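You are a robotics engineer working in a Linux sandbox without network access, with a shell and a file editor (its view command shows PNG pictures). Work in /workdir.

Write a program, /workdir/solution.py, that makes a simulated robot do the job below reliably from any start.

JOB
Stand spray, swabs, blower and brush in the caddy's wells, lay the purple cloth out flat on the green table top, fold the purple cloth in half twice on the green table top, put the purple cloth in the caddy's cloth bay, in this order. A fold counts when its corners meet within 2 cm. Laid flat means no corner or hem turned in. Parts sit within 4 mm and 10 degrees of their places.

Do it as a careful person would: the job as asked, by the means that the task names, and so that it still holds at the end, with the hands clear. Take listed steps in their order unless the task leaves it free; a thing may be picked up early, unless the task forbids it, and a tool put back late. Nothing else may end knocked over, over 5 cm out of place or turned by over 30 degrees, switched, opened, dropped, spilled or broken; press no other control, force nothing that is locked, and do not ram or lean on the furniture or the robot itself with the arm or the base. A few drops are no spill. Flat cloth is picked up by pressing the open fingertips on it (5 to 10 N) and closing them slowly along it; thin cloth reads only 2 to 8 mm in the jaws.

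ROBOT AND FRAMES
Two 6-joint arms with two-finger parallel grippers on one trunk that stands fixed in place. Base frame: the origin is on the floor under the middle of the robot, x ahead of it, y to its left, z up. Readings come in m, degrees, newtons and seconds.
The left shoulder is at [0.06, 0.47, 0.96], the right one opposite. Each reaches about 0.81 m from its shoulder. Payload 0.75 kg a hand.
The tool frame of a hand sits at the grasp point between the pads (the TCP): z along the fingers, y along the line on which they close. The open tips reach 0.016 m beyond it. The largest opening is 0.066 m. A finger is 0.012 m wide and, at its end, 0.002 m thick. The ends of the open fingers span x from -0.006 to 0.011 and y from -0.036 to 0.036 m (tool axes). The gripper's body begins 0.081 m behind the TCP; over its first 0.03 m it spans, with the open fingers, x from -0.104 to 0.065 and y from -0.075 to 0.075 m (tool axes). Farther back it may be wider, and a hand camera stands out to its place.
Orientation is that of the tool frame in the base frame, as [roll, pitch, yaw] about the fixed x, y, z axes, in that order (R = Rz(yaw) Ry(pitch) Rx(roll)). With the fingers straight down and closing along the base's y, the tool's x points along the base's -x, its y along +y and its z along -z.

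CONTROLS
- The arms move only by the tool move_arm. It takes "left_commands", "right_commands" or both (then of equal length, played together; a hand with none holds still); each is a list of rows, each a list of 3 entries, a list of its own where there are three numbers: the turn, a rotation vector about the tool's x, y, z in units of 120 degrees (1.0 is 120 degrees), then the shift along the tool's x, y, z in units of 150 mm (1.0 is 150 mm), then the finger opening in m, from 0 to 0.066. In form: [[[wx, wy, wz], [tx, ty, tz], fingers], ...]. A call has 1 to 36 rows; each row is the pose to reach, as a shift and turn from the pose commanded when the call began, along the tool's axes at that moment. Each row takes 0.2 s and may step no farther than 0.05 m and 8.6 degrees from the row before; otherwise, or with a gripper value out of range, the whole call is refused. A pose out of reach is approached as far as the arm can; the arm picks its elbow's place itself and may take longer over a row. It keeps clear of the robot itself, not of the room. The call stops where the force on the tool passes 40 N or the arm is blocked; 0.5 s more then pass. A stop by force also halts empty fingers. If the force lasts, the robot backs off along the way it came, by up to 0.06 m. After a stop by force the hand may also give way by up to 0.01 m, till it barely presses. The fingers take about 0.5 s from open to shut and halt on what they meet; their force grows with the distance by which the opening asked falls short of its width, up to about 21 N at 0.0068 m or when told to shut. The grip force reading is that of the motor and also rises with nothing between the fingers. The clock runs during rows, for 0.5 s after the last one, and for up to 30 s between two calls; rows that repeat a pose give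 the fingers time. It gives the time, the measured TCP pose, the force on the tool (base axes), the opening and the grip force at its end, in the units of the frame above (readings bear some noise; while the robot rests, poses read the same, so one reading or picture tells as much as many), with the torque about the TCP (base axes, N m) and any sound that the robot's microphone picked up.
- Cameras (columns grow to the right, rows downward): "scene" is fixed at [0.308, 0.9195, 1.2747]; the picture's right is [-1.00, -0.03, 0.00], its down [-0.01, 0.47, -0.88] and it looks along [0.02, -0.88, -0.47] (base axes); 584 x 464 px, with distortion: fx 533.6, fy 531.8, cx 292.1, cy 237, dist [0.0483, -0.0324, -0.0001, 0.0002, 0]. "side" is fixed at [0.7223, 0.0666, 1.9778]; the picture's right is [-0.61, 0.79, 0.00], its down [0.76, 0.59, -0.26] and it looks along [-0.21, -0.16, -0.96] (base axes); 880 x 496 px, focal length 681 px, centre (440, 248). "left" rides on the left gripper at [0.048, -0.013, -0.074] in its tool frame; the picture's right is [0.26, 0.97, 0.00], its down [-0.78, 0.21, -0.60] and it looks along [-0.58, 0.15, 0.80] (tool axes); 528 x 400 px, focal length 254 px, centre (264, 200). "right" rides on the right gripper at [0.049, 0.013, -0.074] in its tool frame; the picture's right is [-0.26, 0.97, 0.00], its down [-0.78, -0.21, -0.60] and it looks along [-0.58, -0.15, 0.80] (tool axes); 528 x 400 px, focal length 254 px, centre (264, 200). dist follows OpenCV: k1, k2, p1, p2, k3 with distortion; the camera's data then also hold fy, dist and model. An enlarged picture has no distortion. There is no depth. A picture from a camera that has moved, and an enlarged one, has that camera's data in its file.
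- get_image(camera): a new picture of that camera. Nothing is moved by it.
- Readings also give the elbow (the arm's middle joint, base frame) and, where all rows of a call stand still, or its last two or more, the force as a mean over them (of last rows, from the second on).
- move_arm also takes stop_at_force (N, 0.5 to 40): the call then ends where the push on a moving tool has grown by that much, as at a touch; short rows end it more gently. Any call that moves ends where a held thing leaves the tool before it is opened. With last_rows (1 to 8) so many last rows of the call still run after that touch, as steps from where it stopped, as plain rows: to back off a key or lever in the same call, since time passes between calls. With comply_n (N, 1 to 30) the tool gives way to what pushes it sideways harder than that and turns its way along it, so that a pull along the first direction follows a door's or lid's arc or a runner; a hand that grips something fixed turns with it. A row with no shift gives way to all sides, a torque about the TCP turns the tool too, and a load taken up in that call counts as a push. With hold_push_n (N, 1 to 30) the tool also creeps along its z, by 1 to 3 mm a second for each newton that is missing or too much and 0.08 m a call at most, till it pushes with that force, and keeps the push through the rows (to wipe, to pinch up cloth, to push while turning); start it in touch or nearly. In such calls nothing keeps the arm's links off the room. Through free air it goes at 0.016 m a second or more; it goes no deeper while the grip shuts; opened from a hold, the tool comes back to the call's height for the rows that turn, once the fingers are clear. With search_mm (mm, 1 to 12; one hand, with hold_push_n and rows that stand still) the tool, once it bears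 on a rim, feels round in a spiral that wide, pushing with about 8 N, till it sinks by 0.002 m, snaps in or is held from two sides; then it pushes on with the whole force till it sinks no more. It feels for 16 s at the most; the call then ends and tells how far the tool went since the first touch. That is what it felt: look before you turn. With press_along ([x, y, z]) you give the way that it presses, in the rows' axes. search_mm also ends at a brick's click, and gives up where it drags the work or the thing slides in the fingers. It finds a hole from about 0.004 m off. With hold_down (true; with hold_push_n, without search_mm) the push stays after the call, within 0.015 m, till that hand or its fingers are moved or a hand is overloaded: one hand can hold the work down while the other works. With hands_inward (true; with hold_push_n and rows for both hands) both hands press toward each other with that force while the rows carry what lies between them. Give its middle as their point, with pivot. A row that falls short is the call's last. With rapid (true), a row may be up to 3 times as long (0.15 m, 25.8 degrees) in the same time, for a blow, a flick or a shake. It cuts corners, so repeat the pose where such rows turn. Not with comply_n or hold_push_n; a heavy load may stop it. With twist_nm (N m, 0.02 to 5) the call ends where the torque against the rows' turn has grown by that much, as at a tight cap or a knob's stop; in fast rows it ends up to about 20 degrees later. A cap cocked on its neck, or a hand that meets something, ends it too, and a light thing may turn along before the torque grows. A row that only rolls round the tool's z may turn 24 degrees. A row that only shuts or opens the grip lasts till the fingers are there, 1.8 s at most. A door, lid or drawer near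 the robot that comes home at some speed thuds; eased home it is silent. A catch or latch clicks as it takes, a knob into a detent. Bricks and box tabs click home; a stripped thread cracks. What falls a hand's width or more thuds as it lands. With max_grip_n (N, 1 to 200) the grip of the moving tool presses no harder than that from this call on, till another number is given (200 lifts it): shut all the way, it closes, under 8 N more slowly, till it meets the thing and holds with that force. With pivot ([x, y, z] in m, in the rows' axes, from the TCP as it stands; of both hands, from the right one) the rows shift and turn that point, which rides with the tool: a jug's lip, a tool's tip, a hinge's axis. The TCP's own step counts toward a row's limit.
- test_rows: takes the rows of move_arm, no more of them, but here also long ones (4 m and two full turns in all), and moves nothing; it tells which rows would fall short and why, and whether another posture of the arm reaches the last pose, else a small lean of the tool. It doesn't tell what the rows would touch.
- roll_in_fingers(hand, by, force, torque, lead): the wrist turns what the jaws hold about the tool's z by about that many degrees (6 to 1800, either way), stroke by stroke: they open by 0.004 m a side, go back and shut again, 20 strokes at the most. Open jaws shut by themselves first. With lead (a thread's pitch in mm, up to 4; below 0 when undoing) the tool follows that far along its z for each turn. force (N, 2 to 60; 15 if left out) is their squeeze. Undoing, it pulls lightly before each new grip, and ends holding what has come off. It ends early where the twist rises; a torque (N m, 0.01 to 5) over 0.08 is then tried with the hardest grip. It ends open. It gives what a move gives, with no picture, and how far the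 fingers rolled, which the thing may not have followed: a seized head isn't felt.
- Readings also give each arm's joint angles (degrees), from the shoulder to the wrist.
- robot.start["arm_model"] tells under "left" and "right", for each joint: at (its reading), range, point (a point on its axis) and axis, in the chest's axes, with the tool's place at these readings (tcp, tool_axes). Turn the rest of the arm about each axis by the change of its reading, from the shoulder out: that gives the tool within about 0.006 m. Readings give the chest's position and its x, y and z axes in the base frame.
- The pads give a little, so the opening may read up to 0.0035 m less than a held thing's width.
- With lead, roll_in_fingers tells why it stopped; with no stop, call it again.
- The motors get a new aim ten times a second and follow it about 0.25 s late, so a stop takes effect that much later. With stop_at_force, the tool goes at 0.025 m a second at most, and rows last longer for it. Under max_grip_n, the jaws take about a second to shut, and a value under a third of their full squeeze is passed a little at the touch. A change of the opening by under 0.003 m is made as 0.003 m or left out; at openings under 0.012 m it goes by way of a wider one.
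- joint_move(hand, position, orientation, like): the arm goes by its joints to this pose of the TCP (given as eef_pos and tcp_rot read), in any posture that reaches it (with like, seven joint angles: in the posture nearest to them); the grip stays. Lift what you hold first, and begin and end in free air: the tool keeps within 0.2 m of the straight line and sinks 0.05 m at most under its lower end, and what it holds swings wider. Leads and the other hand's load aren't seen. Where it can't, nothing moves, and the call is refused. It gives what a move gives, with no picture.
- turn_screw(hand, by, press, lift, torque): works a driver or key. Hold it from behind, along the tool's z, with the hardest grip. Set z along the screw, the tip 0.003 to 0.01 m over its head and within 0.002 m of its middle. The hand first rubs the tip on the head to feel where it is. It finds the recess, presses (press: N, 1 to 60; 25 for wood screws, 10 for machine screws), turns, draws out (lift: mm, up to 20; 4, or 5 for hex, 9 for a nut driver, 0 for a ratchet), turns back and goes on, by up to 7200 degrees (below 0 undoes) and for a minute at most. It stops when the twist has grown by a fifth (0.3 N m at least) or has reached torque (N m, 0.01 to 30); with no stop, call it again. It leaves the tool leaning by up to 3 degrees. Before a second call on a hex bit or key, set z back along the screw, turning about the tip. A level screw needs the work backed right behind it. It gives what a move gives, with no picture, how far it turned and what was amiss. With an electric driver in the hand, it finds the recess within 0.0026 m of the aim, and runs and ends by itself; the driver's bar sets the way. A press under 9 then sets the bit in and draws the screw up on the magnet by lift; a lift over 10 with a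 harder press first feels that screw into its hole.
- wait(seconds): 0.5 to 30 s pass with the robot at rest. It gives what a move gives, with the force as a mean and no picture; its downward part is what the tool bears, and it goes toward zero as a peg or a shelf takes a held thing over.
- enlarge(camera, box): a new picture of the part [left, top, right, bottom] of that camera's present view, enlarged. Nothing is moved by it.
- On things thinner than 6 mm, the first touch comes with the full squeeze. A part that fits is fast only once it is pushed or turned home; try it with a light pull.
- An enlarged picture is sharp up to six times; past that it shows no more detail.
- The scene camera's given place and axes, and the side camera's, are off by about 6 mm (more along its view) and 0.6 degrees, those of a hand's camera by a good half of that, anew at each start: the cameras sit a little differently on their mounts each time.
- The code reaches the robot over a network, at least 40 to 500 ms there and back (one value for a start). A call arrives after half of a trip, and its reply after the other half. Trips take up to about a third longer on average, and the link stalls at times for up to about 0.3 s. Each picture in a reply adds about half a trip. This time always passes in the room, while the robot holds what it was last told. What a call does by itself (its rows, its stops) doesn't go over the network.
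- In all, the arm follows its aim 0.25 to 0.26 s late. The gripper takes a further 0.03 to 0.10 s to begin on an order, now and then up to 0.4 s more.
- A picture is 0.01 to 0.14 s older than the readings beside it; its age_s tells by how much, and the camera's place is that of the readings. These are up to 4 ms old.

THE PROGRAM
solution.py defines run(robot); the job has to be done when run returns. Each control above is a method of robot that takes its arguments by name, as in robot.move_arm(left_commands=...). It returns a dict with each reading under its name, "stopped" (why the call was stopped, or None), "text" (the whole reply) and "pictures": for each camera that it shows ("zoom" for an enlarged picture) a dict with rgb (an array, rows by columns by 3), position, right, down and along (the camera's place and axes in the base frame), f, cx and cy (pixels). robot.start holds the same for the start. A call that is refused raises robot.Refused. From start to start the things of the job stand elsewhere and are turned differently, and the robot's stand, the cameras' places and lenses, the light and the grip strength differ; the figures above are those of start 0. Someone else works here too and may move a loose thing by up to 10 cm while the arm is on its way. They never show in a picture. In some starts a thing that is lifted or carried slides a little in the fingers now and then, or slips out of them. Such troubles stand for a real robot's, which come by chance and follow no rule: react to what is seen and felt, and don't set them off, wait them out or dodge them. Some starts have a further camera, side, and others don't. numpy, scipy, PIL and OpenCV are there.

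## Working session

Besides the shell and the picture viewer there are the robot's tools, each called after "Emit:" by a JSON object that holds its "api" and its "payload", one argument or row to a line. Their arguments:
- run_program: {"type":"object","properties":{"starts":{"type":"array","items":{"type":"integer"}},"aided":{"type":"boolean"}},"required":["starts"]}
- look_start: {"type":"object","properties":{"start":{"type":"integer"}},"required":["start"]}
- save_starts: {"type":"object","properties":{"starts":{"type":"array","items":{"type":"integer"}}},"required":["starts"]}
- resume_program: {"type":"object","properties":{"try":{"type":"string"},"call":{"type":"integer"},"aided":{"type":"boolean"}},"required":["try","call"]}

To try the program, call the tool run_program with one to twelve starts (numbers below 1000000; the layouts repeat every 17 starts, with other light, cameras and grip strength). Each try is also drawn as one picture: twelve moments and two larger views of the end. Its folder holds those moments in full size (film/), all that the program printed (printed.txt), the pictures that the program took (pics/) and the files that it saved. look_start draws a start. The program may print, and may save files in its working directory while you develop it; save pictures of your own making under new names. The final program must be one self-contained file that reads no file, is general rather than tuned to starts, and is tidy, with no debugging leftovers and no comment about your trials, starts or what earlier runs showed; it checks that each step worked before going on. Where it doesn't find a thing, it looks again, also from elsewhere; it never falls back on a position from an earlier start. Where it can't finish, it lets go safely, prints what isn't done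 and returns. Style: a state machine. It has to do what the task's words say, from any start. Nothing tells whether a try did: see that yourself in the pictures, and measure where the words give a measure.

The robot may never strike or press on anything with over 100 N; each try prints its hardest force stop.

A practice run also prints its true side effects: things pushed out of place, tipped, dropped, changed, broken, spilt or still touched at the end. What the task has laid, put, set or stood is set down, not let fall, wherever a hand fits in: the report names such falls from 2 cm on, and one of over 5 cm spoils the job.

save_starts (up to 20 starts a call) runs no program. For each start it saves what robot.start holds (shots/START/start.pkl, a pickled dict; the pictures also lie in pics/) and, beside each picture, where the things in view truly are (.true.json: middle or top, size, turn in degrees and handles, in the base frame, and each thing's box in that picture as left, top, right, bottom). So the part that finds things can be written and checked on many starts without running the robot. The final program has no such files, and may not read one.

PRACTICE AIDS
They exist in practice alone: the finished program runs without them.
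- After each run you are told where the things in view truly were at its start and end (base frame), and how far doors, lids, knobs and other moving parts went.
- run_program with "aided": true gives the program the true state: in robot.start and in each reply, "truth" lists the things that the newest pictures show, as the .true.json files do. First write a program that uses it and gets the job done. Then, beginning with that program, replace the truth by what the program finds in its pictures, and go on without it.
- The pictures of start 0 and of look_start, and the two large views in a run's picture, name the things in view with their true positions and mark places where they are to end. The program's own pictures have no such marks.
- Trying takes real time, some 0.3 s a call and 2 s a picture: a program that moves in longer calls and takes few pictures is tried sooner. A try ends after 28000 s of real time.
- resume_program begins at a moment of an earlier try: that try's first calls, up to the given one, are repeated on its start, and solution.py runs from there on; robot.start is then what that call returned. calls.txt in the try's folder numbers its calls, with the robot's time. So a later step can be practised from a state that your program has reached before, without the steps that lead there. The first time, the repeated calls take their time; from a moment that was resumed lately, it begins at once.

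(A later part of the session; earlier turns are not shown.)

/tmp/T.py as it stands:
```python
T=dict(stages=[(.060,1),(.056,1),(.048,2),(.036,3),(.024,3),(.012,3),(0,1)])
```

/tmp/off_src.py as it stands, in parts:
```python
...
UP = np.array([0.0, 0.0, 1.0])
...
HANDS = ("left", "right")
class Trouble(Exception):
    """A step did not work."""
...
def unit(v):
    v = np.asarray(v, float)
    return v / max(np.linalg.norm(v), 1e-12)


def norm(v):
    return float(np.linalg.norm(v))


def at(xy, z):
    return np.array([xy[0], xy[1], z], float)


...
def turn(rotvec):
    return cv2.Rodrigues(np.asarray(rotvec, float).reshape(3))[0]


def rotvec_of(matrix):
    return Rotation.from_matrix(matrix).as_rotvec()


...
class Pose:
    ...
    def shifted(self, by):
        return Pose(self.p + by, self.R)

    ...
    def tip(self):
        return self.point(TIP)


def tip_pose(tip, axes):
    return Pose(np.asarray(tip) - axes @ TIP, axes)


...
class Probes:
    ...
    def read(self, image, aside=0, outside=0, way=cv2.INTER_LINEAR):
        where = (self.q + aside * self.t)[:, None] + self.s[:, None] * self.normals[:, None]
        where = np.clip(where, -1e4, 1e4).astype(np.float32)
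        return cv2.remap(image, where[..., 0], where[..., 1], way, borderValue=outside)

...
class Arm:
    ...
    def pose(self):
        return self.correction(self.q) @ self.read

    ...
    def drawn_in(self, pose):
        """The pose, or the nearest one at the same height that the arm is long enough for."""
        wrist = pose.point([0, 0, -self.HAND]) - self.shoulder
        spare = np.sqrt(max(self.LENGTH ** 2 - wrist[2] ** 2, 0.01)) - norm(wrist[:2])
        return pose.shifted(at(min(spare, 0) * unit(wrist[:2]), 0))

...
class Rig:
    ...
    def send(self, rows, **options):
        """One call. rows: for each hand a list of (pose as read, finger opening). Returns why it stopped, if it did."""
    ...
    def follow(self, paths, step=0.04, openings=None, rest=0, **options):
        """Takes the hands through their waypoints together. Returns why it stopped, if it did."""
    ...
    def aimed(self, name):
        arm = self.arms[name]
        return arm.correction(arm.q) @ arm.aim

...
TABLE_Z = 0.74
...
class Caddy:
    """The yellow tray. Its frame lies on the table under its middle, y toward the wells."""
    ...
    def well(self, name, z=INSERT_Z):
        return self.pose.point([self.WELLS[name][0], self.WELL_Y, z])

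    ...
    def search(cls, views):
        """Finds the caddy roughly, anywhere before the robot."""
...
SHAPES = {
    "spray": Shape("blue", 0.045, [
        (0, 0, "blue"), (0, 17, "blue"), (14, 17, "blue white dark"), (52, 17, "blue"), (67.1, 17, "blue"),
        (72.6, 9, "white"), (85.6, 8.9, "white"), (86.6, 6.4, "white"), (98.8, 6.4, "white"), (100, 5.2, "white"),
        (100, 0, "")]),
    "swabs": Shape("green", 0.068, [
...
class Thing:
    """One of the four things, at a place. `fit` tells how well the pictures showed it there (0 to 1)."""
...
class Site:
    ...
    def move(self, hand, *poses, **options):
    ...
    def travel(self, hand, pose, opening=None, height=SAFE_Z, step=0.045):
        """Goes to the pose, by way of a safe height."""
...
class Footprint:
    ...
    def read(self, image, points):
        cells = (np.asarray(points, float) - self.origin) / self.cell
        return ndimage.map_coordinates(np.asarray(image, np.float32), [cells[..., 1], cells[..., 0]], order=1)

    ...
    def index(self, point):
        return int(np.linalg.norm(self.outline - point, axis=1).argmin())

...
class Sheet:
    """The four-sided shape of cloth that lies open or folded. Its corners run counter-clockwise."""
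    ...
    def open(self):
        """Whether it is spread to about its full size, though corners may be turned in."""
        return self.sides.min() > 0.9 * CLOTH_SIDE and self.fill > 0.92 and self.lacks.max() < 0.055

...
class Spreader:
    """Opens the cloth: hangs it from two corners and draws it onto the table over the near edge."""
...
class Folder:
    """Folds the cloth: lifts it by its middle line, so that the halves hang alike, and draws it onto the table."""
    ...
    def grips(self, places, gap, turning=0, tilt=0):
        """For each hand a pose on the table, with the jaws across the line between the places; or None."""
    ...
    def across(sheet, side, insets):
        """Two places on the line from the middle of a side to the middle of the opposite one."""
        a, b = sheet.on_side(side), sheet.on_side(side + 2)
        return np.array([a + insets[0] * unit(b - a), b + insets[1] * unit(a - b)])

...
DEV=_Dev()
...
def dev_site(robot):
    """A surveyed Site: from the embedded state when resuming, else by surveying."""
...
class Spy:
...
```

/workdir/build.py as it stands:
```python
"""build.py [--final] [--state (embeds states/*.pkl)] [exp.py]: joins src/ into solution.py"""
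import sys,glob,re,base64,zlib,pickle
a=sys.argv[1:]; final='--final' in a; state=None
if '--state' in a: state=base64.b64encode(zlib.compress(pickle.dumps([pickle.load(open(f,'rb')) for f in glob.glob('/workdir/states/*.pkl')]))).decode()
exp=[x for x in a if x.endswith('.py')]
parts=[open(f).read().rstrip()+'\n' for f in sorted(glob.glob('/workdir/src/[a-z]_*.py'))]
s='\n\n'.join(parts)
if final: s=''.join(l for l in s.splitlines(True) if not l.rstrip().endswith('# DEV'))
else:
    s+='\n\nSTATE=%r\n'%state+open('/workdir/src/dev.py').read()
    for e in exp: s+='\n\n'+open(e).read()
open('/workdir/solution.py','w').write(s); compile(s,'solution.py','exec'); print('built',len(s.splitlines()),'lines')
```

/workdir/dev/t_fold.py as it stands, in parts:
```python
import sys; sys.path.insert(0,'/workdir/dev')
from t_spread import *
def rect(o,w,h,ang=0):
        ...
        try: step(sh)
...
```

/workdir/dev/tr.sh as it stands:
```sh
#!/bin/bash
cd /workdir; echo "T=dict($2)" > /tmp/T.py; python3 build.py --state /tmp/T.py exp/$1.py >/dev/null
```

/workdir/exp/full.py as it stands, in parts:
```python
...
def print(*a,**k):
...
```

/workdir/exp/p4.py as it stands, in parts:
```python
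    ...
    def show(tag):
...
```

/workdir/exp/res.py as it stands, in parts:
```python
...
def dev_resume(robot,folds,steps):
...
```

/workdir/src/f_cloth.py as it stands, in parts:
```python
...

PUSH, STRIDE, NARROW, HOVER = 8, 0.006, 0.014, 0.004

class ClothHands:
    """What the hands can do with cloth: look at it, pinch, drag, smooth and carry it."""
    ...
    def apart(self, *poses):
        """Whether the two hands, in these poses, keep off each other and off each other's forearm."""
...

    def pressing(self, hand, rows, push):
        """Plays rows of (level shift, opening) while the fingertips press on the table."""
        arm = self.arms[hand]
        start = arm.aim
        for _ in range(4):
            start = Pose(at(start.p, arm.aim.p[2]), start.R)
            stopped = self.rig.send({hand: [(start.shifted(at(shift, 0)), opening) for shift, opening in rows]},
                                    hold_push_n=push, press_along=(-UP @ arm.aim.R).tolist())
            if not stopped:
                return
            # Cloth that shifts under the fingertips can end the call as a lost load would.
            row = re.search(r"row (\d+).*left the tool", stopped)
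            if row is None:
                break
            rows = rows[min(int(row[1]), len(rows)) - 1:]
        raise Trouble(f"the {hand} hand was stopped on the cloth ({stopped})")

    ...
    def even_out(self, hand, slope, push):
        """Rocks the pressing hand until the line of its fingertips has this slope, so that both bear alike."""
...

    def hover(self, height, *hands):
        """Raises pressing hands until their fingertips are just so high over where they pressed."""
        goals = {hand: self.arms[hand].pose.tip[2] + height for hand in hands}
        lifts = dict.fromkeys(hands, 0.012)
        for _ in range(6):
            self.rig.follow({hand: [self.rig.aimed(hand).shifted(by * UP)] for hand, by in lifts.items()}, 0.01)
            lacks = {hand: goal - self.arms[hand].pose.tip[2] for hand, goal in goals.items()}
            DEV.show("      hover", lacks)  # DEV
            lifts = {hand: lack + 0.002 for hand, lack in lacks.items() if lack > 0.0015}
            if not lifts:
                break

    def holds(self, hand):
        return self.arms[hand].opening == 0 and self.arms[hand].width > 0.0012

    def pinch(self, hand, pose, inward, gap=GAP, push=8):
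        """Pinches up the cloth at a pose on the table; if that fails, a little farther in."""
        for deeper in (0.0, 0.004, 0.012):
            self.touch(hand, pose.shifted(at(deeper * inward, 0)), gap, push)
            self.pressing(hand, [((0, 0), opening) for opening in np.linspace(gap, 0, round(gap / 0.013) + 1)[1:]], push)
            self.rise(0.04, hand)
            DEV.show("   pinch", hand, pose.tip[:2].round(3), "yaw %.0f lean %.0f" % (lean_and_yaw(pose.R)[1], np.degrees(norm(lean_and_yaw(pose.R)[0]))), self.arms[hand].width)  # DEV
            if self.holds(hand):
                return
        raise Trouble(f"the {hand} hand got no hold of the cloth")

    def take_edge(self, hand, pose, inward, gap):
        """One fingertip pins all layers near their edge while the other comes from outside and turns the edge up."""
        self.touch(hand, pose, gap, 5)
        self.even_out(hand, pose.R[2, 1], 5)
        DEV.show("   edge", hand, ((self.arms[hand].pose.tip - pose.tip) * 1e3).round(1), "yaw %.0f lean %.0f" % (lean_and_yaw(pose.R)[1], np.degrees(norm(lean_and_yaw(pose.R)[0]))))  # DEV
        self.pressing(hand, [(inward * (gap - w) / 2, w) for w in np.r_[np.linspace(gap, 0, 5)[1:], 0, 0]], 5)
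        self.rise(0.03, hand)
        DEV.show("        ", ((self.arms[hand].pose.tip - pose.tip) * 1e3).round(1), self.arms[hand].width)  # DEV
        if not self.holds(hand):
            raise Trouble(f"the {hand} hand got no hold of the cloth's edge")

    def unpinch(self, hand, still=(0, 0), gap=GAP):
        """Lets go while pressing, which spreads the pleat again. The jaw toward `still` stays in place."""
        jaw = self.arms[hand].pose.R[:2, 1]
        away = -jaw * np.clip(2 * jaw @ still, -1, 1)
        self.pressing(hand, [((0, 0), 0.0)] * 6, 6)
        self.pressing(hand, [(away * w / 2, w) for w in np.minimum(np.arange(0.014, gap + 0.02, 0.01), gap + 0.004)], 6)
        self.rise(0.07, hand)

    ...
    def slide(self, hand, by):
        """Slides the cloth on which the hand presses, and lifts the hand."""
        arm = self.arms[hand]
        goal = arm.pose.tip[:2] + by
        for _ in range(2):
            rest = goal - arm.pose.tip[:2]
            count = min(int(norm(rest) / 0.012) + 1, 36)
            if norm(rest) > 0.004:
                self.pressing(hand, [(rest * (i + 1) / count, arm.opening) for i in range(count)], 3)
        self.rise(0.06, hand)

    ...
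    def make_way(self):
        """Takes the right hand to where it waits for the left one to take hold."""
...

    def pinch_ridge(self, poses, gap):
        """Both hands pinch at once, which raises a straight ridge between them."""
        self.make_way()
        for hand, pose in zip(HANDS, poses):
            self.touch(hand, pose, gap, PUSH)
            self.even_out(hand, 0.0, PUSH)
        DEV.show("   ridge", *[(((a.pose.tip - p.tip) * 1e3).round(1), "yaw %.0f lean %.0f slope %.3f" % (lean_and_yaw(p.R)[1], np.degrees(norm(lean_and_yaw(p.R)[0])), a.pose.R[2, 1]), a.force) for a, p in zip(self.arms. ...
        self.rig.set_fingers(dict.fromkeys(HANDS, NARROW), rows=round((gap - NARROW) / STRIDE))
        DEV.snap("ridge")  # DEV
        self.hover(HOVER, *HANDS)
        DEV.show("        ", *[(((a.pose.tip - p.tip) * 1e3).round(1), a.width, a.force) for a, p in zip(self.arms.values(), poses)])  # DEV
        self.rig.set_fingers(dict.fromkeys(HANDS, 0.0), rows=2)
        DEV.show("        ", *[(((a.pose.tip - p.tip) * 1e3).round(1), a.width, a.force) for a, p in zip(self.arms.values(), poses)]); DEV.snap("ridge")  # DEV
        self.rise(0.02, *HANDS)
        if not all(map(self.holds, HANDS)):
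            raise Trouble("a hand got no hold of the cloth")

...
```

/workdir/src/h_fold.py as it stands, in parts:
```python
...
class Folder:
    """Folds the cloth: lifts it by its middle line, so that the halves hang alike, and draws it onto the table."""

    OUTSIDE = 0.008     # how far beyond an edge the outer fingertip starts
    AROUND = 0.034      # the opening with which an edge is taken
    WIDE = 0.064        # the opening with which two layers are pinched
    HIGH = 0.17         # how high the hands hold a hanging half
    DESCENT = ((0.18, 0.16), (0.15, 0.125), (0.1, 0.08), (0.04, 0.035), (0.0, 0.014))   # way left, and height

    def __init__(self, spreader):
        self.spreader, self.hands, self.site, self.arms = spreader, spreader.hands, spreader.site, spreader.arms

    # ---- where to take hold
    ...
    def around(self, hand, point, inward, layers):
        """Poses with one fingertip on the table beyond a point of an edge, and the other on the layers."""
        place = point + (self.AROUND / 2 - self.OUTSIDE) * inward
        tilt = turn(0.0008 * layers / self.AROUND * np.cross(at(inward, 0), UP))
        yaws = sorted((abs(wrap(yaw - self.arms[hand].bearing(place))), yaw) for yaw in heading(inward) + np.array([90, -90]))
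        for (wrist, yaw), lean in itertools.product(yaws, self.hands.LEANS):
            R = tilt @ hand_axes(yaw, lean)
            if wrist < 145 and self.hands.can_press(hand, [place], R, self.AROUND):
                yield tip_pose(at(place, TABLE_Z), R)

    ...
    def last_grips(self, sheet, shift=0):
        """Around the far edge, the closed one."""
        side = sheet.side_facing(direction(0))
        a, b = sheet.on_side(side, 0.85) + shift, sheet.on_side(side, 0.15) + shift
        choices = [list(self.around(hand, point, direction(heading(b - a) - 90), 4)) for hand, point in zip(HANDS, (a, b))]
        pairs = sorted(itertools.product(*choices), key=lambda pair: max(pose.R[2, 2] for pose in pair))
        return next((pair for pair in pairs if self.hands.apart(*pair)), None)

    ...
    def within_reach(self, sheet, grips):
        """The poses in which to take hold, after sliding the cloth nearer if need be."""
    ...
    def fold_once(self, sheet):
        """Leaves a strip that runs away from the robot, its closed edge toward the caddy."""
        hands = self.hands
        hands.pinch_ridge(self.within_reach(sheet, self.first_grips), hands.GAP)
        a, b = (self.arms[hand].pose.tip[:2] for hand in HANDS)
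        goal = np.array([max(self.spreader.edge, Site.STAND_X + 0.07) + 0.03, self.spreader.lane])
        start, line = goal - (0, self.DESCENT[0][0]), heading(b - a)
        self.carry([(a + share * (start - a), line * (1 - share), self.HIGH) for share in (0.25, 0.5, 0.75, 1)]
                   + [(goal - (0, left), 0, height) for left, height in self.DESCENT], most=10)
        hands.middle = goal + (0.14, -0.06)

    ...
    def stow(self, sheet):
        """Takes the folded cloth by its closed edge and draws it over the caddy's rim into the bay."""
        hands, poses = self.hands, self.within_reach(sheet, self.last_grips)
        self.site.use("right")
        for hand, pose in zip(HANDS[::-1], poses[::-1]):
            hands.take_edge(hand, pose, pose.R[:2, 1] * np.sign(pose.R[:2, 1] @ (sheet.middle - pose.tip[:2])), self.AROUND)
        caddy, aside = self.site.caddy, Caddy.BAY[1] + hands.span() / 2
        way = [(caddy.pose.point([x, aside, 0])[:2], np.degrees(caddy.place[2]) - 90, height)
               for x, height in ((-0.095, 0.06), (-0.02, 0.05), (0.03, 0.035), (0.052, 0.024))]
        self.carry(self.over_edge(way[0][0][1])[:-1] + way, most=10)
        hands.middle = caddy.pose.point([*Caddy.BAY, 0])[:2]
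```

View /workdir/dev/m.png

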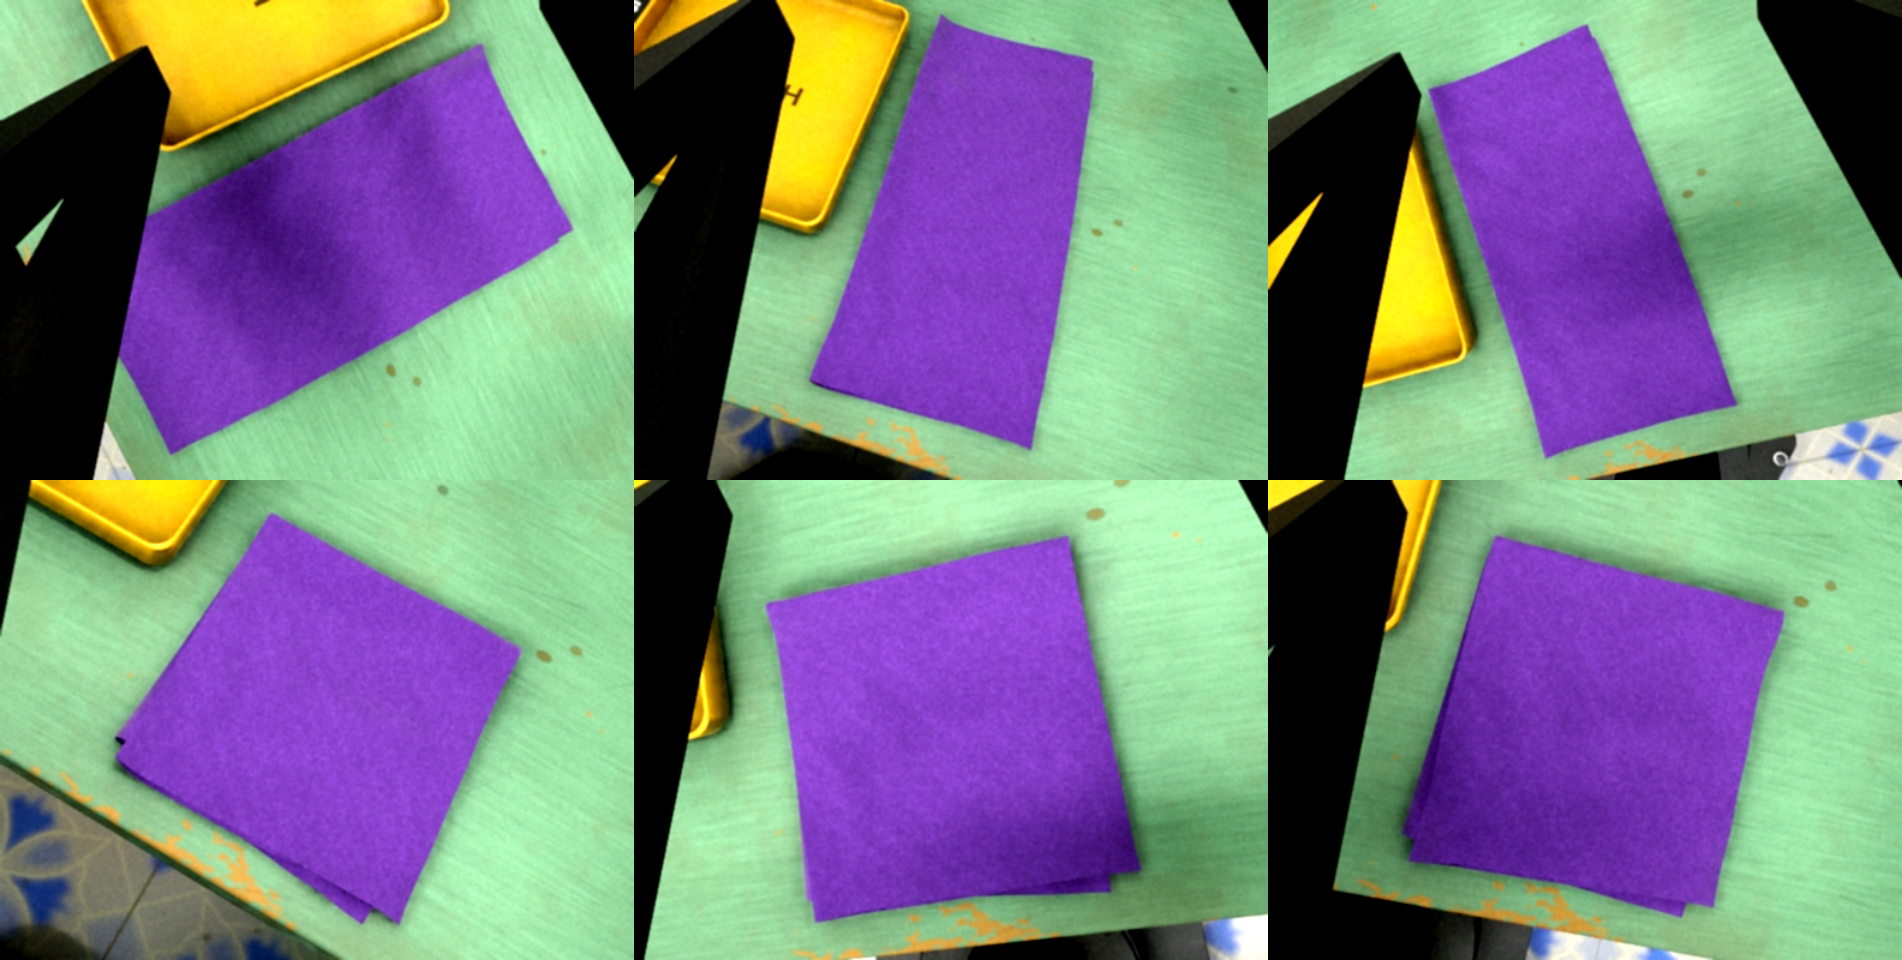

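```bash
cd /workdir; python3 - <<'E'
import re,glob,numpy as np
for d in sorted(glob.glob('runs/051_start*')):
    print(d)
    for l in open(d+'/log.txt'):
        m=re.search(r'scan d(\d+) area ([\d.]+).*open ([\d.]+) (\[\[.*\]\])',l)
        if 'stretch' in l: print('      ',l.strip(),end='\n')
        if m and float(m[3])>.9:
            c=np.array(eval(m[4])); s=np.linalg.norm(c-np.roll(c,-1,0),axis=1).round().astype(int)
            print('   ',m[1],m[3],s.tolist(),np.linalg.norm(c[:2]-c[2:],axis=1).round().astype(int).tolist())
E
```

```text
runs/051_start0
       stretch 0.114 0.121
       stretch 0.209 0.212
       stretch 0.236 0.247
       stretch 0.237 0.255
       stretch 0.259 0.264
    024 0.93 [308, 303, 305, 301] [438, 422]
    025 0.93 [308, 303, 304, 298] [438, 420]
    026 0.95 [311, 304, 300, 307] [438, 425]
    027 0.94 [306, 305, 300, 305] [437, 423]
runs/051_start1
       stretch 0.242 0.259
       stretch 0.289 0.291
       stretch 0.289 0.297
    011 0.91 [262, 313, 259, 309] [406, 405]
       stretch 0.292 0.297
       stretch 0.292 0.295
       stretch 0.262 0.270
       stretch 0.256 0.263
runs/051_start11
       stretch 0.280 0.294
    004 0.97 [302, 309, 313, 312] [446, 429]
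runs/051_start12
       stretch 0.290 0.301
       stretch 0.287 0.302
       stretch 0.261 0.266
       stretch 0.258 0.261
       stretch 0.261 0.267
       stretch 0.265 0.279
    020 0.97 [302, 307, 314, 309] [439, 432]
    021 0.97 [302, 307, 314, 309] [439, 432]
runs/051_start14
       stretch 0.217 0.226
       stretch 0.214 0.226
       stretch 0.265 0.275
       stretch 0.264 0.275
       stretch 0.182 0.184
       stretch 0.260 0.269
       stretch 0.242 0.249
runs/051_start2
       stretch 0.287 0.293
       stretch 0.291 0.292
       stretch 0.299 0.308
       stretch 0.299 0.300
       stretch 0.300 0.304
       stretch 0.295 0.297
       stretch 0.245 0.251
runs/051_start3
       stretch 0.266 0.282
    004 0.96 [301, 308, 305, 314] [442, 426]
    005 0.95 [298, 309, 305, 314] [442, 425]
       stretch 0.292 0.298
    008 0.97 [307, 309, 310, 299] [443, 423]
    009 0.97 [307, 309, 308, 303] [443, 424]
    010 0.97 [304, 309, 308, 303] [443, 422]
       stretch 0.266 0.278
    013 0.96 [313, 314, 308, 302] [438, 436]
runs/051_start4
       stretch 0.281 0.289
       stretch 0.291 0.303
    011 0.91 [261, 307, 267, 313] [410, 405]
       stretch 0.291 0.304
    014 0.91 [260, 314, 263, 307] [408, 404]
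       stretch 0.258 0.268
       stretch 0.259 0.273
       stretch 0.258 0.272
runs/051_start6
       stretch 0.247 0.266
       stretch 0.254 0.261
       stretch 0.221 0.237
       stretch 0.266 0.276
runs/051_start7
       stretch 0.230 0.243
    004 0.93 [300, 271, 296, 310] [409, 423]
    005 0.93 [300, 295, 307, 310] [434, 423]
    006 0.95 [305, 306, 305, 307] [440, 424]
runs/051_start8
       stretch 0.284 0.301
       stretch 0.265 0.280
       stretch 0.234 0.239
       stretch 0.266 0.285
    014 0.95 [309, 298, 302, 314] [432, 433]
    015 0.96 [310, 303, 302, 312] [435, 433]
    016 0.95 [308, 306, 305, 304] [434, 431]
    017 0.96 [307, 311, 307, 303] [435, 434]
    018 0.96 [307, 312, 308, 301] [434, 435]
       stretch 0.284 0.285
runs/051_start9
       stretch 0.221 0.241
    004 0.93 [277, 304, 301, 313] [420, 425]
    005 0.92 [270, 305, 301, 311] [419, 421]
       stretch 0.290 0.293
    008 0.92 [273, 305, 311, 304] [415, 429]
    009 0.91 [272, 302, 310, 305] [412, 429]
    010 0.92 [259, 306, 311, 307] [406, 430]
    011 0.93 [259, 307, 308, 310] [404, 432]
       stretch 0.249 0.261
       stretch 0.293 0.295
       stretch 0.285 0.287
    020 0.97 [308, 309, 311, 311] [436, 440]
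    021 0.98 [312, 311, 309, 307] [437, 440]
    022 0.98 [314, 308, 307, 310] [437, 438]
```

```bash
cd /workdir; python3 - <<'E'
import re,glob,numpy as np
for d in sorted(glob.glob('runs/051_start*')):
    last=None
    for l in open(d+'/log.txt'):
        m=re.search(r'scan d(\d+) area ([\d.]+).*open ([\d.]+) (\[\[.*\]\])',l)
        if 'laid' in l and 'snap' not in l: last=l.strip()[:11]
        if m and float(m[3])>.88 and last:
            c=np.array(eval(m[4])); s=np.linalg.norm(c-np.roll(c,-1,0),axis=1).round().astype(int); mid=(c+np.roll(c,-1,0))/2
            k=[mid[:,0].argmax(),mid[:,0].argmin(),mid[:,1].argmax(),mid[:,1].argmin()]
            print(d[-7:],m[1],last,m[3],'far,near,left,right',s[k].tolist(),'ids',[int(i) for i in k]); last=None
E
```

```text
_start0 024 laid False  0.93 far,near,left,right [303, 301, 305, 308] ids [1, 3, 2, 0]
_start1 008 laid True s 0.89 far,near,left,right [312, 306, 267, 262] ids [1, 3, 0, 2]
_start1 011 laid True s 0.91 far,near,left,right [309, 313, 262, 259] ids [3, 1, 0, 2]
_start1 017 laid True s 0.9 far,near,left,right [309, 310, 260, 261] ids [3, 1, 0, 2]
start11 004 laid False  0.97 far,near,left,right [313, 302, 312, 309] ids [2, 0, 3, 1]
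start12 009 laid False  0.89 far,near,left,right [260, 255, 308, 310] ids [0, 2, 3, 1]
start12 013 laid False  0.89 far,near,left,right [259, 245, 310, 305] ids [0, 2, 3, 1]
start12 020 laid False  0.97 far,near,left,right [309, 307, 314, 302] ids [3, 1, 2, 0]
start14 007 laid False  0.89 far,near,left,right [250, 306, 283, 290] ids [0, 2, 1, 3]
_start3 004 laid False  0.96 far,near,left,right [305, 301, 314, 308] ids [2, 0, 3, 1]
_start3 008 laid False  0.97 far,near,left,right [299, 309, 307, 310] ids [3, 1, 0, 2]
_start3 013 laid False  0.96 far,near,left,right [313, 308, 314, 302] ids [0, 2, 1, 3]
_start4 011 laid True s 0.91 far,near,left,right [307, 313, 261, 267] ids [1, 3, 0, 2]
_start4 014 laid True s 0.91 far,near,left,right [307, 314, 260, 263] ids [3, 1, 0, 2]
_start7 004 laid False  0.93 far,near,left,right [296, 300, 310, 271] ids [2, 0, 3, 1]
_start8 014 laid False  0.95 far,near,left,right [314, 298, 302, 309] ids [3, 1, 2, 0]
_start9 004 laid False  0.93 far,near,left,right [301, 277, 313, 304] ids [2, 0, 3, 1]
_start9 008 laid False  0.92 far,near,left,right [304, 305, 273, 311] ids [3, 1, 0, 2]
_start9 014 laid False  0.89 far,near,left,right [296, 309, 302, 263] ids [0, 2, 1, 3]
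_start9 017 laid False  0.9 far,near,left,right [284, 303, 308, 303] ids [1, 3, 2, 0]
_start9 020 laid False  0.97 far,near,left,right [311, 308, 311, 309] ids [2, 0, 3, 1]
```

```bash
cd /workdir; python3 - <<'E'
p='src/f_cloth.py'; s=open(p).read()
a=s.index('    def hover(self'); b=s.index('    def holds(self')
s=s[:a]+'''    def hover(self, *hands):
        """Raises pressing hands until their fingertips are just clear of the cloth."""
        goals = {hand: self.arms[hand].pose.tip + HOVER * UP for hand in hands}
        moves = dict.fromkeys(hands, 0.014 * UP)
        for _ in range(7):
            self.rig.follow({hand: [self.rig.aimed(hand).shifted(by)] for hand, by in moves.items()}, 0.01)
            lacks = {hand: goal - self.arms[hand].pose.tip for hand, goal in goals.items()}
            DEV.show("      hover", *[(l * 1e3).round(1) for l in lacks.values()])  # DEV
            moves = {hand: lack + 0.002 * UP for hand, lack in lacks.items() if lack[2] > 0.0015}
            if not moves:
                break

'''+s[b:]
s=s.replace("self.hover(HOVER, *HANDS)","self.hover(*HANDS)")
a=s.index('    def take_edge(self'); b=s.index('    def unpinch(self')
s=s[:a]+s[b:]
s=s.replace("self.even_out(hand, 0.0, PUSH)","self.even_out(hand, pose.R[2, 1], PUSH)")
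open(p,'w').write(s)
p='src/h_fold.py'; s=open(p).read()
a=s.index('        hands, poses = self.hands, self.within_reach(sheet, self.last_grips)'); b=s.index('        caddy, aside = self.site.caddy')
s=s[:a]+'''        hands = self.hands
        hands.pinch_ridge(self.within_reach(sheet, self.last_grips), self.AROUND)
'''+s[b:]
s=s.replace("AROUND = 0.034 ","AROUND = 0.05  ").replace("tilt = turn(0.0008 * layers / self.AROUND *","tilt = turn(0.001 * layers / self.AROUND *")
s=s.replace("return next((pair for pair in pairs if self.hands.apart(*pair)), None)","return next(((a, b) for a, b in pairs if self.hands.apart(a, b) and self.hands.apart(a, b.shifted(0.04 * UP))), None)")
open(p,'w').write(s)
E
cat > exp/r1.py <<'E'
def run(robot): dev_resume(robot,1,5)
E
python3 build.py --state exp/res.py exp/r1.py; python3 dev/t_fold.py 3 0 3 6 8 14 2>&1 | grep -v "hover\|^         (\|^      \[" | cut -c1-200 | tail -30
```

```text
built 2731 lines
==== layout 0 [ 0.328 -0.648] [ 0.5544  0.1884 -0.0004]
-- stow
   nearer [-0.005  0.01 ] misfit 0.0000
   ridge (array([-0.,  0.,  9.]), 'yaw 91 lean 30 slope 0.080', array([-0.4,  0.1,  0.6])) (array([-0., -0.,  9.]), 'yaw 89 lean 20 slope 0.080', array([ 0.1, -0.9, -0.2]))
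   widths [0.0025, 0.0025]
cpu 0.8
==== layout 3 [ 0.276 -0.644] [ 0.4977  0.1925 -0.001 ]
-- stow
   ridge (array([-0.,  0.,  9.]), 'yaw 91 lean 20 slope 0.080', array([0.2, 0.2, 1. ])) (array([ 0., -0.,  9.]), 'yaw -90 lean 5 slope -0.080', array([-0.3, -1.1,  0.2]))
   widths [0.0025, 0.0025]
cpu 0.4
==== layout 6 [ 0.228 -0.698] [0.4535 0.1404 0.0035]
-- stow
   ridge (array([0., 0., 9.]), 'yaw -89 lean 30 slope -0.080', array([ 0.7, -0.4,  0.3])) (array([ 0., -0.,  9.]), 'yaw 89 lean 30 slope 0.080', array([ 0.1, -0.3,  0.4]))
   widths [0.0025, 0.0025]
cpu 0.5
==== layout 8 [ 0.32  -0.704] [0.5479 0.1485 0.0417]
-- stow
   nearer [-0.06  0.01] misfit 0.0000
   ridge (array([0. , 0.1, 9. ]), 'yaw -89 lean 30 slope -0.080', array([-0.5, -0.5, -0.2])) (array([-0., -0.,  9.]), 'yaw 89 lean 30 slope 0.080', array([ 0.1, -0.3, -0.1]))
   widths [0.0025, 0.0025]
cpu 1.9
==== layout 14 [ 0.178 -0.648] [0.4035 0.1904 0.0035]
-- stow
   ridge (array([0., 0., 9.]), 'yaw -89 lean 20 slope -0.080', array([ 0.7, -0.4,  0.3])) (array([ 0., -0.,  9.]), 'yaw -91 lean 30 slope -0.080', array([ 0.1, -0.3,  0.4]))
   widths [0.0025, 0.0025]
cpu 0.5
```

Emit:
{"api": "resume_program", "payload": {
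  "try": "051_start11",
  "call": 246,
  "aided": true
}}

```text
start 11: the program ran to its end; ended at 582 s after 76 calls; force stops 0; side effects: none; picture: runs/064_start11/film.png
truly, at the start (base frame, m): blue spray bottle middle [0.338, 0.325, 0.79], turned -48.0 degrees; white swab pot middle [0.332, 0.181, 0.777], turned 66.0 degrees; red dust blower middle [0.379, -0.07, 0.794], turned -85.0 degrees; dusting brush middle [0.318, 0.401, 0.793], turned 159.0 degrees; purple cloth middle [0.555, -0.207, 0.755], its own corners [[0.555, -0.087, 0.741], [0.498, -0.162, 0.741], [0.531, -0.348, 0.745], [0.63, -0.185, 0.741]], 26% lying open; green table top top [0.536, -0.108, 0.74], turned 90.0 degrees; caddy's cloth bay top [0.5, 0.126, 0.744], turned -90.0 degrees; yellow cleaning caddy middle [0.5, 0.19, 0.753], turned -90.0 degrees
truly, at the end (base frame, m): blue spray bottle middle [0.578, 0.324, 0.794], turned -112.0 degrees; white swab pot middle [0.528, 0.324, 0.781], turned 91.0 degrees; red dust blower middle [0.471, 0.324, 0.798], turned -46.0 degrees; dusting brush middle [0.422, 0.324, 0.797], turned 151.0 degrees; purple cloth middle [0.518, 0.116, 0.747], its own corners [[0.45, 0.035, 0.748], [0.451, 0.043, 0.745], [0.438, 0.044, 0.746], [0.452, 0.036, 0.747]], 27% lying open; green table top top [0.536, -0.108, 0.74], turned 90.0 degrees; caddy's cloth bay top [0.501, 0.125, 0.744], turned -90.0 degrees; yellow cleaning caddy middle [0.501, 0.19, 0.753], turned -90.0 degrees
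 [0.593, -0.148, 0.742], [0.607, -0.148, 0.741], [0.337, -0.163, 0.741]] 0.43 0.766 {}
      hover [ 4.6 -2.9  3.7] [3.4 1.8 3.8]
      hover [ 2.8 -1.7 -2.3] [5.7 2.9 3.8]
      hover [ 2.6 -1.7 -2.4] [-0.5  1.  -3.6]
         (array([ 0.2, -1.9, 12.4]), 0.0139, array([-9.3,  8.8,  2.3])) (array([ 4.7,  1.1, 14.1]), 0.0121, array([-0.4, -0.5, -1.8]))
         (array([ 1.4, -2.2, 12.3]), 0.0025, array([ 1.1, -0.5,  1.4])) (array([ 6.2,  2.2, 16.4]), 0.0026, array([ 4.1,  1.7, -1.7]))
  snap 2 ridge [[0.347, -0.175, 0.742], [0.588, -0.151, 0.742], [0.603, -0.15, 0.741], [0.35, -0.173, 0.741]] 0.42 0.775 {}
  snap 3 up [[0.452, -0.16, 0.77], [0.471, -0.142, 0.775], [0.463, -0.134, 0.758], [0.456, -0.157, 0.77]] 0.06 0.927 {}
   widths [0.0025, 0.0026]
  snap 4 down [[0.301, -0.165, 0.742], [0.31, -0.149, 0.741], [0.294, -0.139, 0.741], [0.305, -0.164, 0.741]] 0.23 0.791 {}
inspect call 38 real 3.8
   scan d005 area 0.27  open 0.27 [[299, -163, 2], [308, -147, 1], [292, -137, 1], [303, -162, 1]]
     sheet [160, 170, 157, 156] fill 1.01 lacks [3, 11, 2, 1] raised [2, 1, 1, 4] at [303, -159] pairs [4, 16, 18, 19, 27, 27]
stow call 46 real 4.1
   ridge (array([ 1.1, -0.7,  5.4]), 'yaw 91 lean 20 slope 0.079', array([-2.4,  3.5, 12. ])) (array([-0.6,  0.2,  4.7]), 'yaw -90 lean 11 slope -0.082', array([-7.7, -5.2, 13.4]))
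  snap 6 ridge [[0.32, -0.164, 0.742], [0.325, -0.151, 0.741], [0.31, -0.141, 0.741], [0.322, -0.163, 0.741]] 0.24 0.763 {}
      hover [ 3.3 -2.7  3.8] [3.9 2.6 4. ]
      hover [ 2.8 -2.4 -3.6] [3.2 2.9 0.8]
         (array([ 1.2, -0. , 12.5]), 0.0144, array([-10.3,  10.5,   2.1])) (array([-3. , -0.3,  7.9]), 0.0122, array([-2.7, -1.4, -1. ]))
         (array([ 1.4, -0.8, 12.8]), 0.0072, array([-3.2,  3.6,  1.5])) (array([-1.5,  0.4,  9.7]), 0.0039, array([-1.7, -0.4, -0.2]))
  snap 7 ridge [[0.322, -0.165, 0.742], [0.324, -0.152, 0.741], [0.309, -0.144, 0.741], [0.324, -0.165, 0.741]] 0.24 0.773 {}
  snap 8 up [[0.418, -0.172, 0.791], [0.457, -0.153, 0.788], [0.448, -0.156, 0.774], [0.424, -0.167, 0.79]] 0.07 0.932 {}
   widths [0.0069, 0.0039]
  snap 9 down [[0.451, 0.033, 0.747], [0.454, 0.043, 0.745], [0.441, 0.043, 0.745], [0.456, 0.036, 0.746]] 0.2 0.812 {}
check_bay call 68 real 7.6
   scan d010 area 0.27  open 0.27 [[448, 38, 8], [449, 46, 5], [436, 47, 6], [450, 39, 7]]
     sheet [157, 154, 164, 164] fill 1.01 lacks [3, 2, 2, 9] raised [4, 6, 1, 1] at [438, 37] pairs [2, 7, 9, 13, 15, 16]
   in bay [-0.062  -0.0896] [0.102  0.0733]
```

```bash
cd /workdir; cat > exp/p5.py <<'E'
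# landing accuracy
def run(robot):
    robot=Spy(robot); site=dev_site(robot); H=ClothHands(site); S=Spreader(H); F=Folder(S); rig=site.rig
    for n in SHAPES: site.things[n]=Thing(n,site.caddy.well(n,Caddy.FLOOR_Z))
    def truth():
        robot.get_image(camera='scene'); return np.array(DEV.truth['purple cloth']['own_corners'])*1e3
    sh=Sheet.__new__(Sheet); sh.corners=DEV.mine(site,np.array([[.622,-.148,0],[.617,.003,0],[.302,-.008,0],[.305,-.165,0]]))[:,:2]
    gap=.064; poses=F.grips(F.across(sh,1,(.02,.024)),gap); c0=truth()
    H.make_way()
    for hand,pose in zip(HANDS,poses):
        arm=site.arms[hand]
        def show(tag): print(hand,tag,((arm.pose.tip-pose.tip)*1e3).round(1),'rot',np.degrees(rotvec_of(arm.pose.R@pose.R.T)).round(1),'F',arm.force,'q',np.degrees(arm.q).round(1))
        site.travel(hand,pose.shifted(.049*UP),opening=gap,height=TABLE_Z+.1); show('49'); arm.aim=arm.read
        site.move(hand,pose.shifted(.02*UP),step=.02); show('20'); arm.aim=arm.read
        site.move(hand,pose.shifted(.012*UP),step=.02); show('12'); arm.aim=arm.read
        site.move(hand,pose.shifted(.008*UP),step=.02); show('8'); arm.aim=arm.read
        for i in range(6):
            site.move(hand,rig.aimed(hand).shifted(-.003*UP)); show('down')
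        print((truth()-c0).round().tolist())
        H.pressing(hand,[((0,0),gap)]*4,5); show('push')
        print((truth()-c0).round().tolist())
E
dev/tr.sh p5 ""
```

```text
(no output)
```

Emit:
{"api": "resume_program", "payload": {
  "try": "051_start11",
  "call": 246,
  "aided": true
}}

```text
start 11: the program ran to its end; ended at 467 s after 29 calls; force stops 0; side effects: cc cloth is still touched; picture: runs/065_start11/film.png
truly, at the start (base frame, m): blue spray bottle middle [0.338, 0.325, 0.79], turned -48.0 degrees; white swab pot middle [0.332, 0.181, 0.777], turned 66.0 degrees; red dust blower middle [0.379, -0.07, 0.794], turned -85.0 degrees; dusting brush middle [0.318, 0.401, 0.793], turned 159.0 degrees; purple cloth middle [0.555, -0.207, 0.755], its own corners [[0.555, -0.087, 0.741], [0.498, -0.162, 0.741], [0.531, -0.348, 0.745], [0.63, -0.185, 0.741]], 26% lying open; green table top top [0.536, -0.108, 0.74], turned 90.0 degrees; caddy's cloth bay top [0.5, 0.126, 0.744], turned -90.0 degrees; yellow cleaning caddy middle [0.5, 0.19, 0.753], turned -90.0 degrees
truly, at the end (base frame, m): blue spray bottle middle [0.578, 0.324, 0.794], turned -112.0 degrees; white swab pot middle [0.528, 0.324, 0.781], turned 91.0 degrees; red dust blower middle [0.471, 0.324, 0.798], turned -46.0 degrees; dusting brush middle [0.422, 0.324, 0.797], turned 151.0 degrees; purple cloth middle [0.466, -0.088, 0.742], its own corners [[0.314, -0.171, 0.742], [0.614, -0.156, 0.742], [0.627, -0.154, 0.741], [0.316, -0.168, 0.741]], 49% lying open; green table top top [0.536, -0.108, 0.74], turned 90.0 degrees; caddy's cloth bay top [0.501, 0.125, 0.744], turned -90.0 degrees; yellow cleaning caddy middle [0.501, 0.19, 0.753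], turned -90.0 degrees
left 20 [ 0.6  1.3 19.7] rot [-0.2  0.2  0.2] F [0.1 0.5 2.4] q [ 43.4  56.   59.7  32.6  46.1 -62.8]
left 12 [-2.3  2.4  7.2] rot [0.6 0.5 0.2] F [-7.6  8.3  2.8] q [ 43.6  57.2  59.5  32.2  45.8 -62.6]
left 8 [-1.  -0.3  7.7] rot [ 0.2  0.  -0.4] F [-8.1  8.6  3.9] q [ 43.6  57.6  58.8  32.6  45.8 -63.4]
left down [-0.4 -0.9  6.5] rot [-0.  -0.1 -0.2] F [-8.1  7.5  5.3] q [ 43.6  57.8  58.7  32.8  45.5 -63.6]
left down [ 0.1 -2.1  6.5] rot [-0.2 -0.1 -0.1] F [-8.8  8.1  7. ] q [ 43.6  57.9  58.6  33.1  45.3 -63.7]
left down [ 1.2 -3.5  6.3] rot [-0.6 -0.1 -0. ] F [-7.4  7.   7.5] q [ 43.6  58.2  58.2  33.3  45.2 -63.7]
left down [ 1.8 -5.   6.4] rot [-0.9 -0.1  0. ] F [-7.7  7.8 10.3] q [ 43.6  58.4  57.9  33.6  45.  -63.8]
left down [ 2.8 -6.4  6. ] rot [-1.2 -0.2  0.3] F [-6.7  6.9 12.6] q [ 43.6  58.6  57.6  33.9  44.9 -63.8]
left down [ 3.7 -7.4  6.2] rot [-1.5 -0.1  0.3] F [-7.1  8.3 14. ] q [ 43.6  58.7  57.4  34.1  44.8 -63.9]
[[0.0, 0.0, 0.0], [1.0, -3.0, 0.0], [1.0, -4.0, 0.0], [0.0, 0.0, 0.0]]
left push [ 3.7 -7.3  6.3] rot [-1.5 -0.1  0.4] F [-0.9  0.4  8. ] q [ 43.6  58.7  57.4  34.1  44.8 -63.8]
[[0.0, 0.0, 0.0], [1.0, -3.0, 0.0], [1.0, -4.0, 0.0], [0.0, 0.0, 0.0]]
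right 49 [ 1.1  5.3 54.9] rot [ 0.7 -0.5 -0.4] F [1.1 1.4 2.2] q [ 37.2  40.3  79.    8.7  54.8 119.2]
right 20 [-1.2  1.6 19.7] rot [ 0.3 -0.   0.3] F [1.7 2.  2.6] q [ 37.   43.6  80.1   9.1  51.1 117.6]
right 12 [-0.8 -0.3 11.1] rot [-0.1  0.   0.3] F [0.6 0.  3.3] q [ 36.9  44.6  80.2   9.   50.3 117.4]
right 8 [-1.9 -2.2  4.8] rot [-0.6  0.4 -0.1] F [-7.1 -6.1  2.4] q [ 36.9  45.3  80.1   8.7  50.3 117.9]
right down [-0.7 -2.   4.7] rot [-0.5  0.2  0. ] F [-6.5 -4.7  6.1] q [ 36.9  45.4  80.    8.7  50.1 117.8]
right down [ 0.2 -1.4  4.2] rot [-0.4  0.1 -0. ] F [-7.5 -5.   9.7] q [ 36.9  45.5  79.9   8.7  49.9 117.8]
right down [ 1.5 -0.1  3.9] rot [-0.2 -0.1 -0. ] F [-7.3 -5.1 11.8] q [ 36.9  45.7  79.6   8.8  49.8 117.8]
right down [2.2 0.8 4.1] rot [ 0.  -0.2 -0.2] F [-5.7 -5.7 15.7] q [ 36.8  45.7  79.6   9.   49.5 117.7]
right down [3.  1.4 4.1] rot [ 0.2 -0.3 -0.3] F [-8.  -5.7 18.7] q [ 36.8  45.7  79.5   9.1  49.3 117.7]
right down [4.9 2.8 4. ] rot [ 0.7 -0.6 -0.5] F [-5.1 -5.4 22. ] q [ 36.8  45.8  79.4   9.4  48.9 117.7]
[[8.0, -3.0, 0.0], [1.0, -3.0, 0.0], [1.0, -4.0, 0.0], [8.0, -3.0, 0.0]]
right push [3.3 2.1 4.2] rot [ 0.3 -0.2 -0.8] F [2.3 2.6 5. ] q [ 36.8  45.8  79.4   9.3  49.4 118. ]
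[[8.0, -3.0, 0.0], [1.0, -3.0, 0.0], [1.0, -4.0, 0.0], [8.0, -3.0, 0.0]]
```

```bash
cd /workdir
python3 - <<'E'
p='src/f_cloth.py'; s=open(p).read()
a=s.index('    def pressing(self'); b=s.index('    def holds(self')
s=s[:a]+'''    def giving(self, hand):
        """The way in which the arm gives when the table pushes its fingers up. Pressed against it, they do not slide."""
        reach = self.arms[hand].pose.tip - self.arms[hand].shoulder
        return unit(UP + at(unit(reach[:2]), 0) * min(1.25 * -reach[2] / norm(reach[:2]), 0.6))

    def bear(self, hand, rows, push):
        along = -self.giving(hand) @ self.arms[hand].aim.R
        return self.rig.send({hand: rows}, hold_push_n=push, press_along=along.tolist())

    def pressing(self, hand, rows, push):
        """Plays rows of (level shift, opening) while the fingertips press on the table."""
        start = self.arms[hand].aim
        for _ in range(4):
            start = Pose(at(start.p, self.arms[hand].aim.p[2]), start.R)
            stopped = self.bear(hand, [(start.shifted(at(shift, 0)), opening) for shift, opening in rows], push)
            if not stopped:
                return
            # Cloth that shifts under the fingertips can end the call as a lost load would.
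            row = re.search(r"row (\\d+).*left the tool", stopped)
            if row is None:
                break
            rows = rows[min(int(row[1]), len(rows)) - 1:]
        raise Trouble(f"the {hand} hand was stopped on the cloth ({stopped})")

    def touch(self, hand, pose, opening, push, within=0.004):
        """Comes down on a pose on the table, anew if it would miss it along the jaws, and presses."""
        arm = self.arms[hand]
        self.site.travel(hand, pose.shifted(0.05 * UP), opening=opening, height=TABLE_Z + 0.1)
        low = pose.shifted((0.003 + 0.008 * norm(pose.R[:2, 2])) * UP + 0.004 * self.giving(hand))
        arm.aim = arm.read
        self.site.move(hand, low, step=0.02)
        for _ in range(3):
            miss = low.tip - arm.pose.tip
            DEV.show("      miss", hand, (miss * 1e3).round(1), "%.3f" % (arm.pose.R[2, 1] - pose.R[2, 1])) if within < .003 else 0  # DEV
            if abs(miss @ pose.R[:, 1]) < within and norm(miss) < 0.005:
                break
            aimed = self.rig.aimed(hand)
            again = tip_pose(aimed.tip + miss, low.R @ arm.pose.R.T @ aimed.R)
            self.site.move(hand, arm.drawn_in(again.shifted(0.035 * UP)), again, step=0.02)
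        self.pressing(hand, [((0, 0), opening)] * 6, push)

    def even_out(self, hand, slope, push):
        """Rocks the pressing hand until the line of its fingertips has this slope, so that both bear alike."""
        arm = self.arms[hand]
        for _ in range(4):
            jaw = arm.pose.R[:, 1]
            if abs(jaw[2] - slope) < 0.004:
                break
            rocked = tip_pose(arm.aim.tip, turn((slope - jaw[2]) * unit(np.cross(jaw, UP))) @ arm.aim.R)
            self.bear(hand, [(rocked, arm.opening)] * 2, push)

    def rise(self, by, *hands):
        ways = {}
        for hand in hands:
            arm = self.arms[hand]
            relieved = self.rig.aimed(hand).shifted((0.02 if arm.pressed else 0.0) * self.giving(hand))
            ways[hand] = [arm.drawn_in(relieved), arm.drawn_in(relieved.shifted(by * UP))]
        self.rig.follow(ways, 0.025)
        for arm in map(self.arms.get, hands):
            arm.aim = arm.read

    def hover(self, *hands):
        """Raises pressing hands until their fingertips are just clear of the cloth."""
        starts = {hand: self.arms[hand].pose.tip for hand in hands}
        for by in [0.012] + [0.004] * 8:
            low = [hand for hand in hands if self.arms[hand].pose.tip[2] < starts[hand][2] + 0.0015]
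            if not low:
                break
            self.rig.follow({hand: [self.rig.aimed(hand).shifted(by * self.giving(hand))] for hand in low})
            DEV.show("      hover", *[((self.arms[hand].pose.tip - starts[hand]) * 1e3).round(1) for hand in hands])  # DEV

'''+s[b:]
s=s.replace("self.touch(hand, pose, gap, PUSH)","self.touch(hand, pose, gap, PUSH, within=0.0008)")
s=s.replace("self.rise(0.04, hand)","self.rise(0.02, hand)").replace("self.rise(0.07, hand)","self.rise(0.05, hand)").replace("self.rise(0.06, hand)","self.rise(0.04, hand)")
s=s.replace("PUSH, STRIDE, NARROW, HOVER = 8, 0.006, 0.014, 0.004","PUSH, STRIDE, NARROW = 6, 0.006, 0.012")
open(p,'w').write(s)
E
cat > exp/r1.py <<'E'
def run(robot): dev_resume(robot,1,3)
E
python3 build.py --state exp/res.py exp/r1.py
```

```text
built 2750 lines
```

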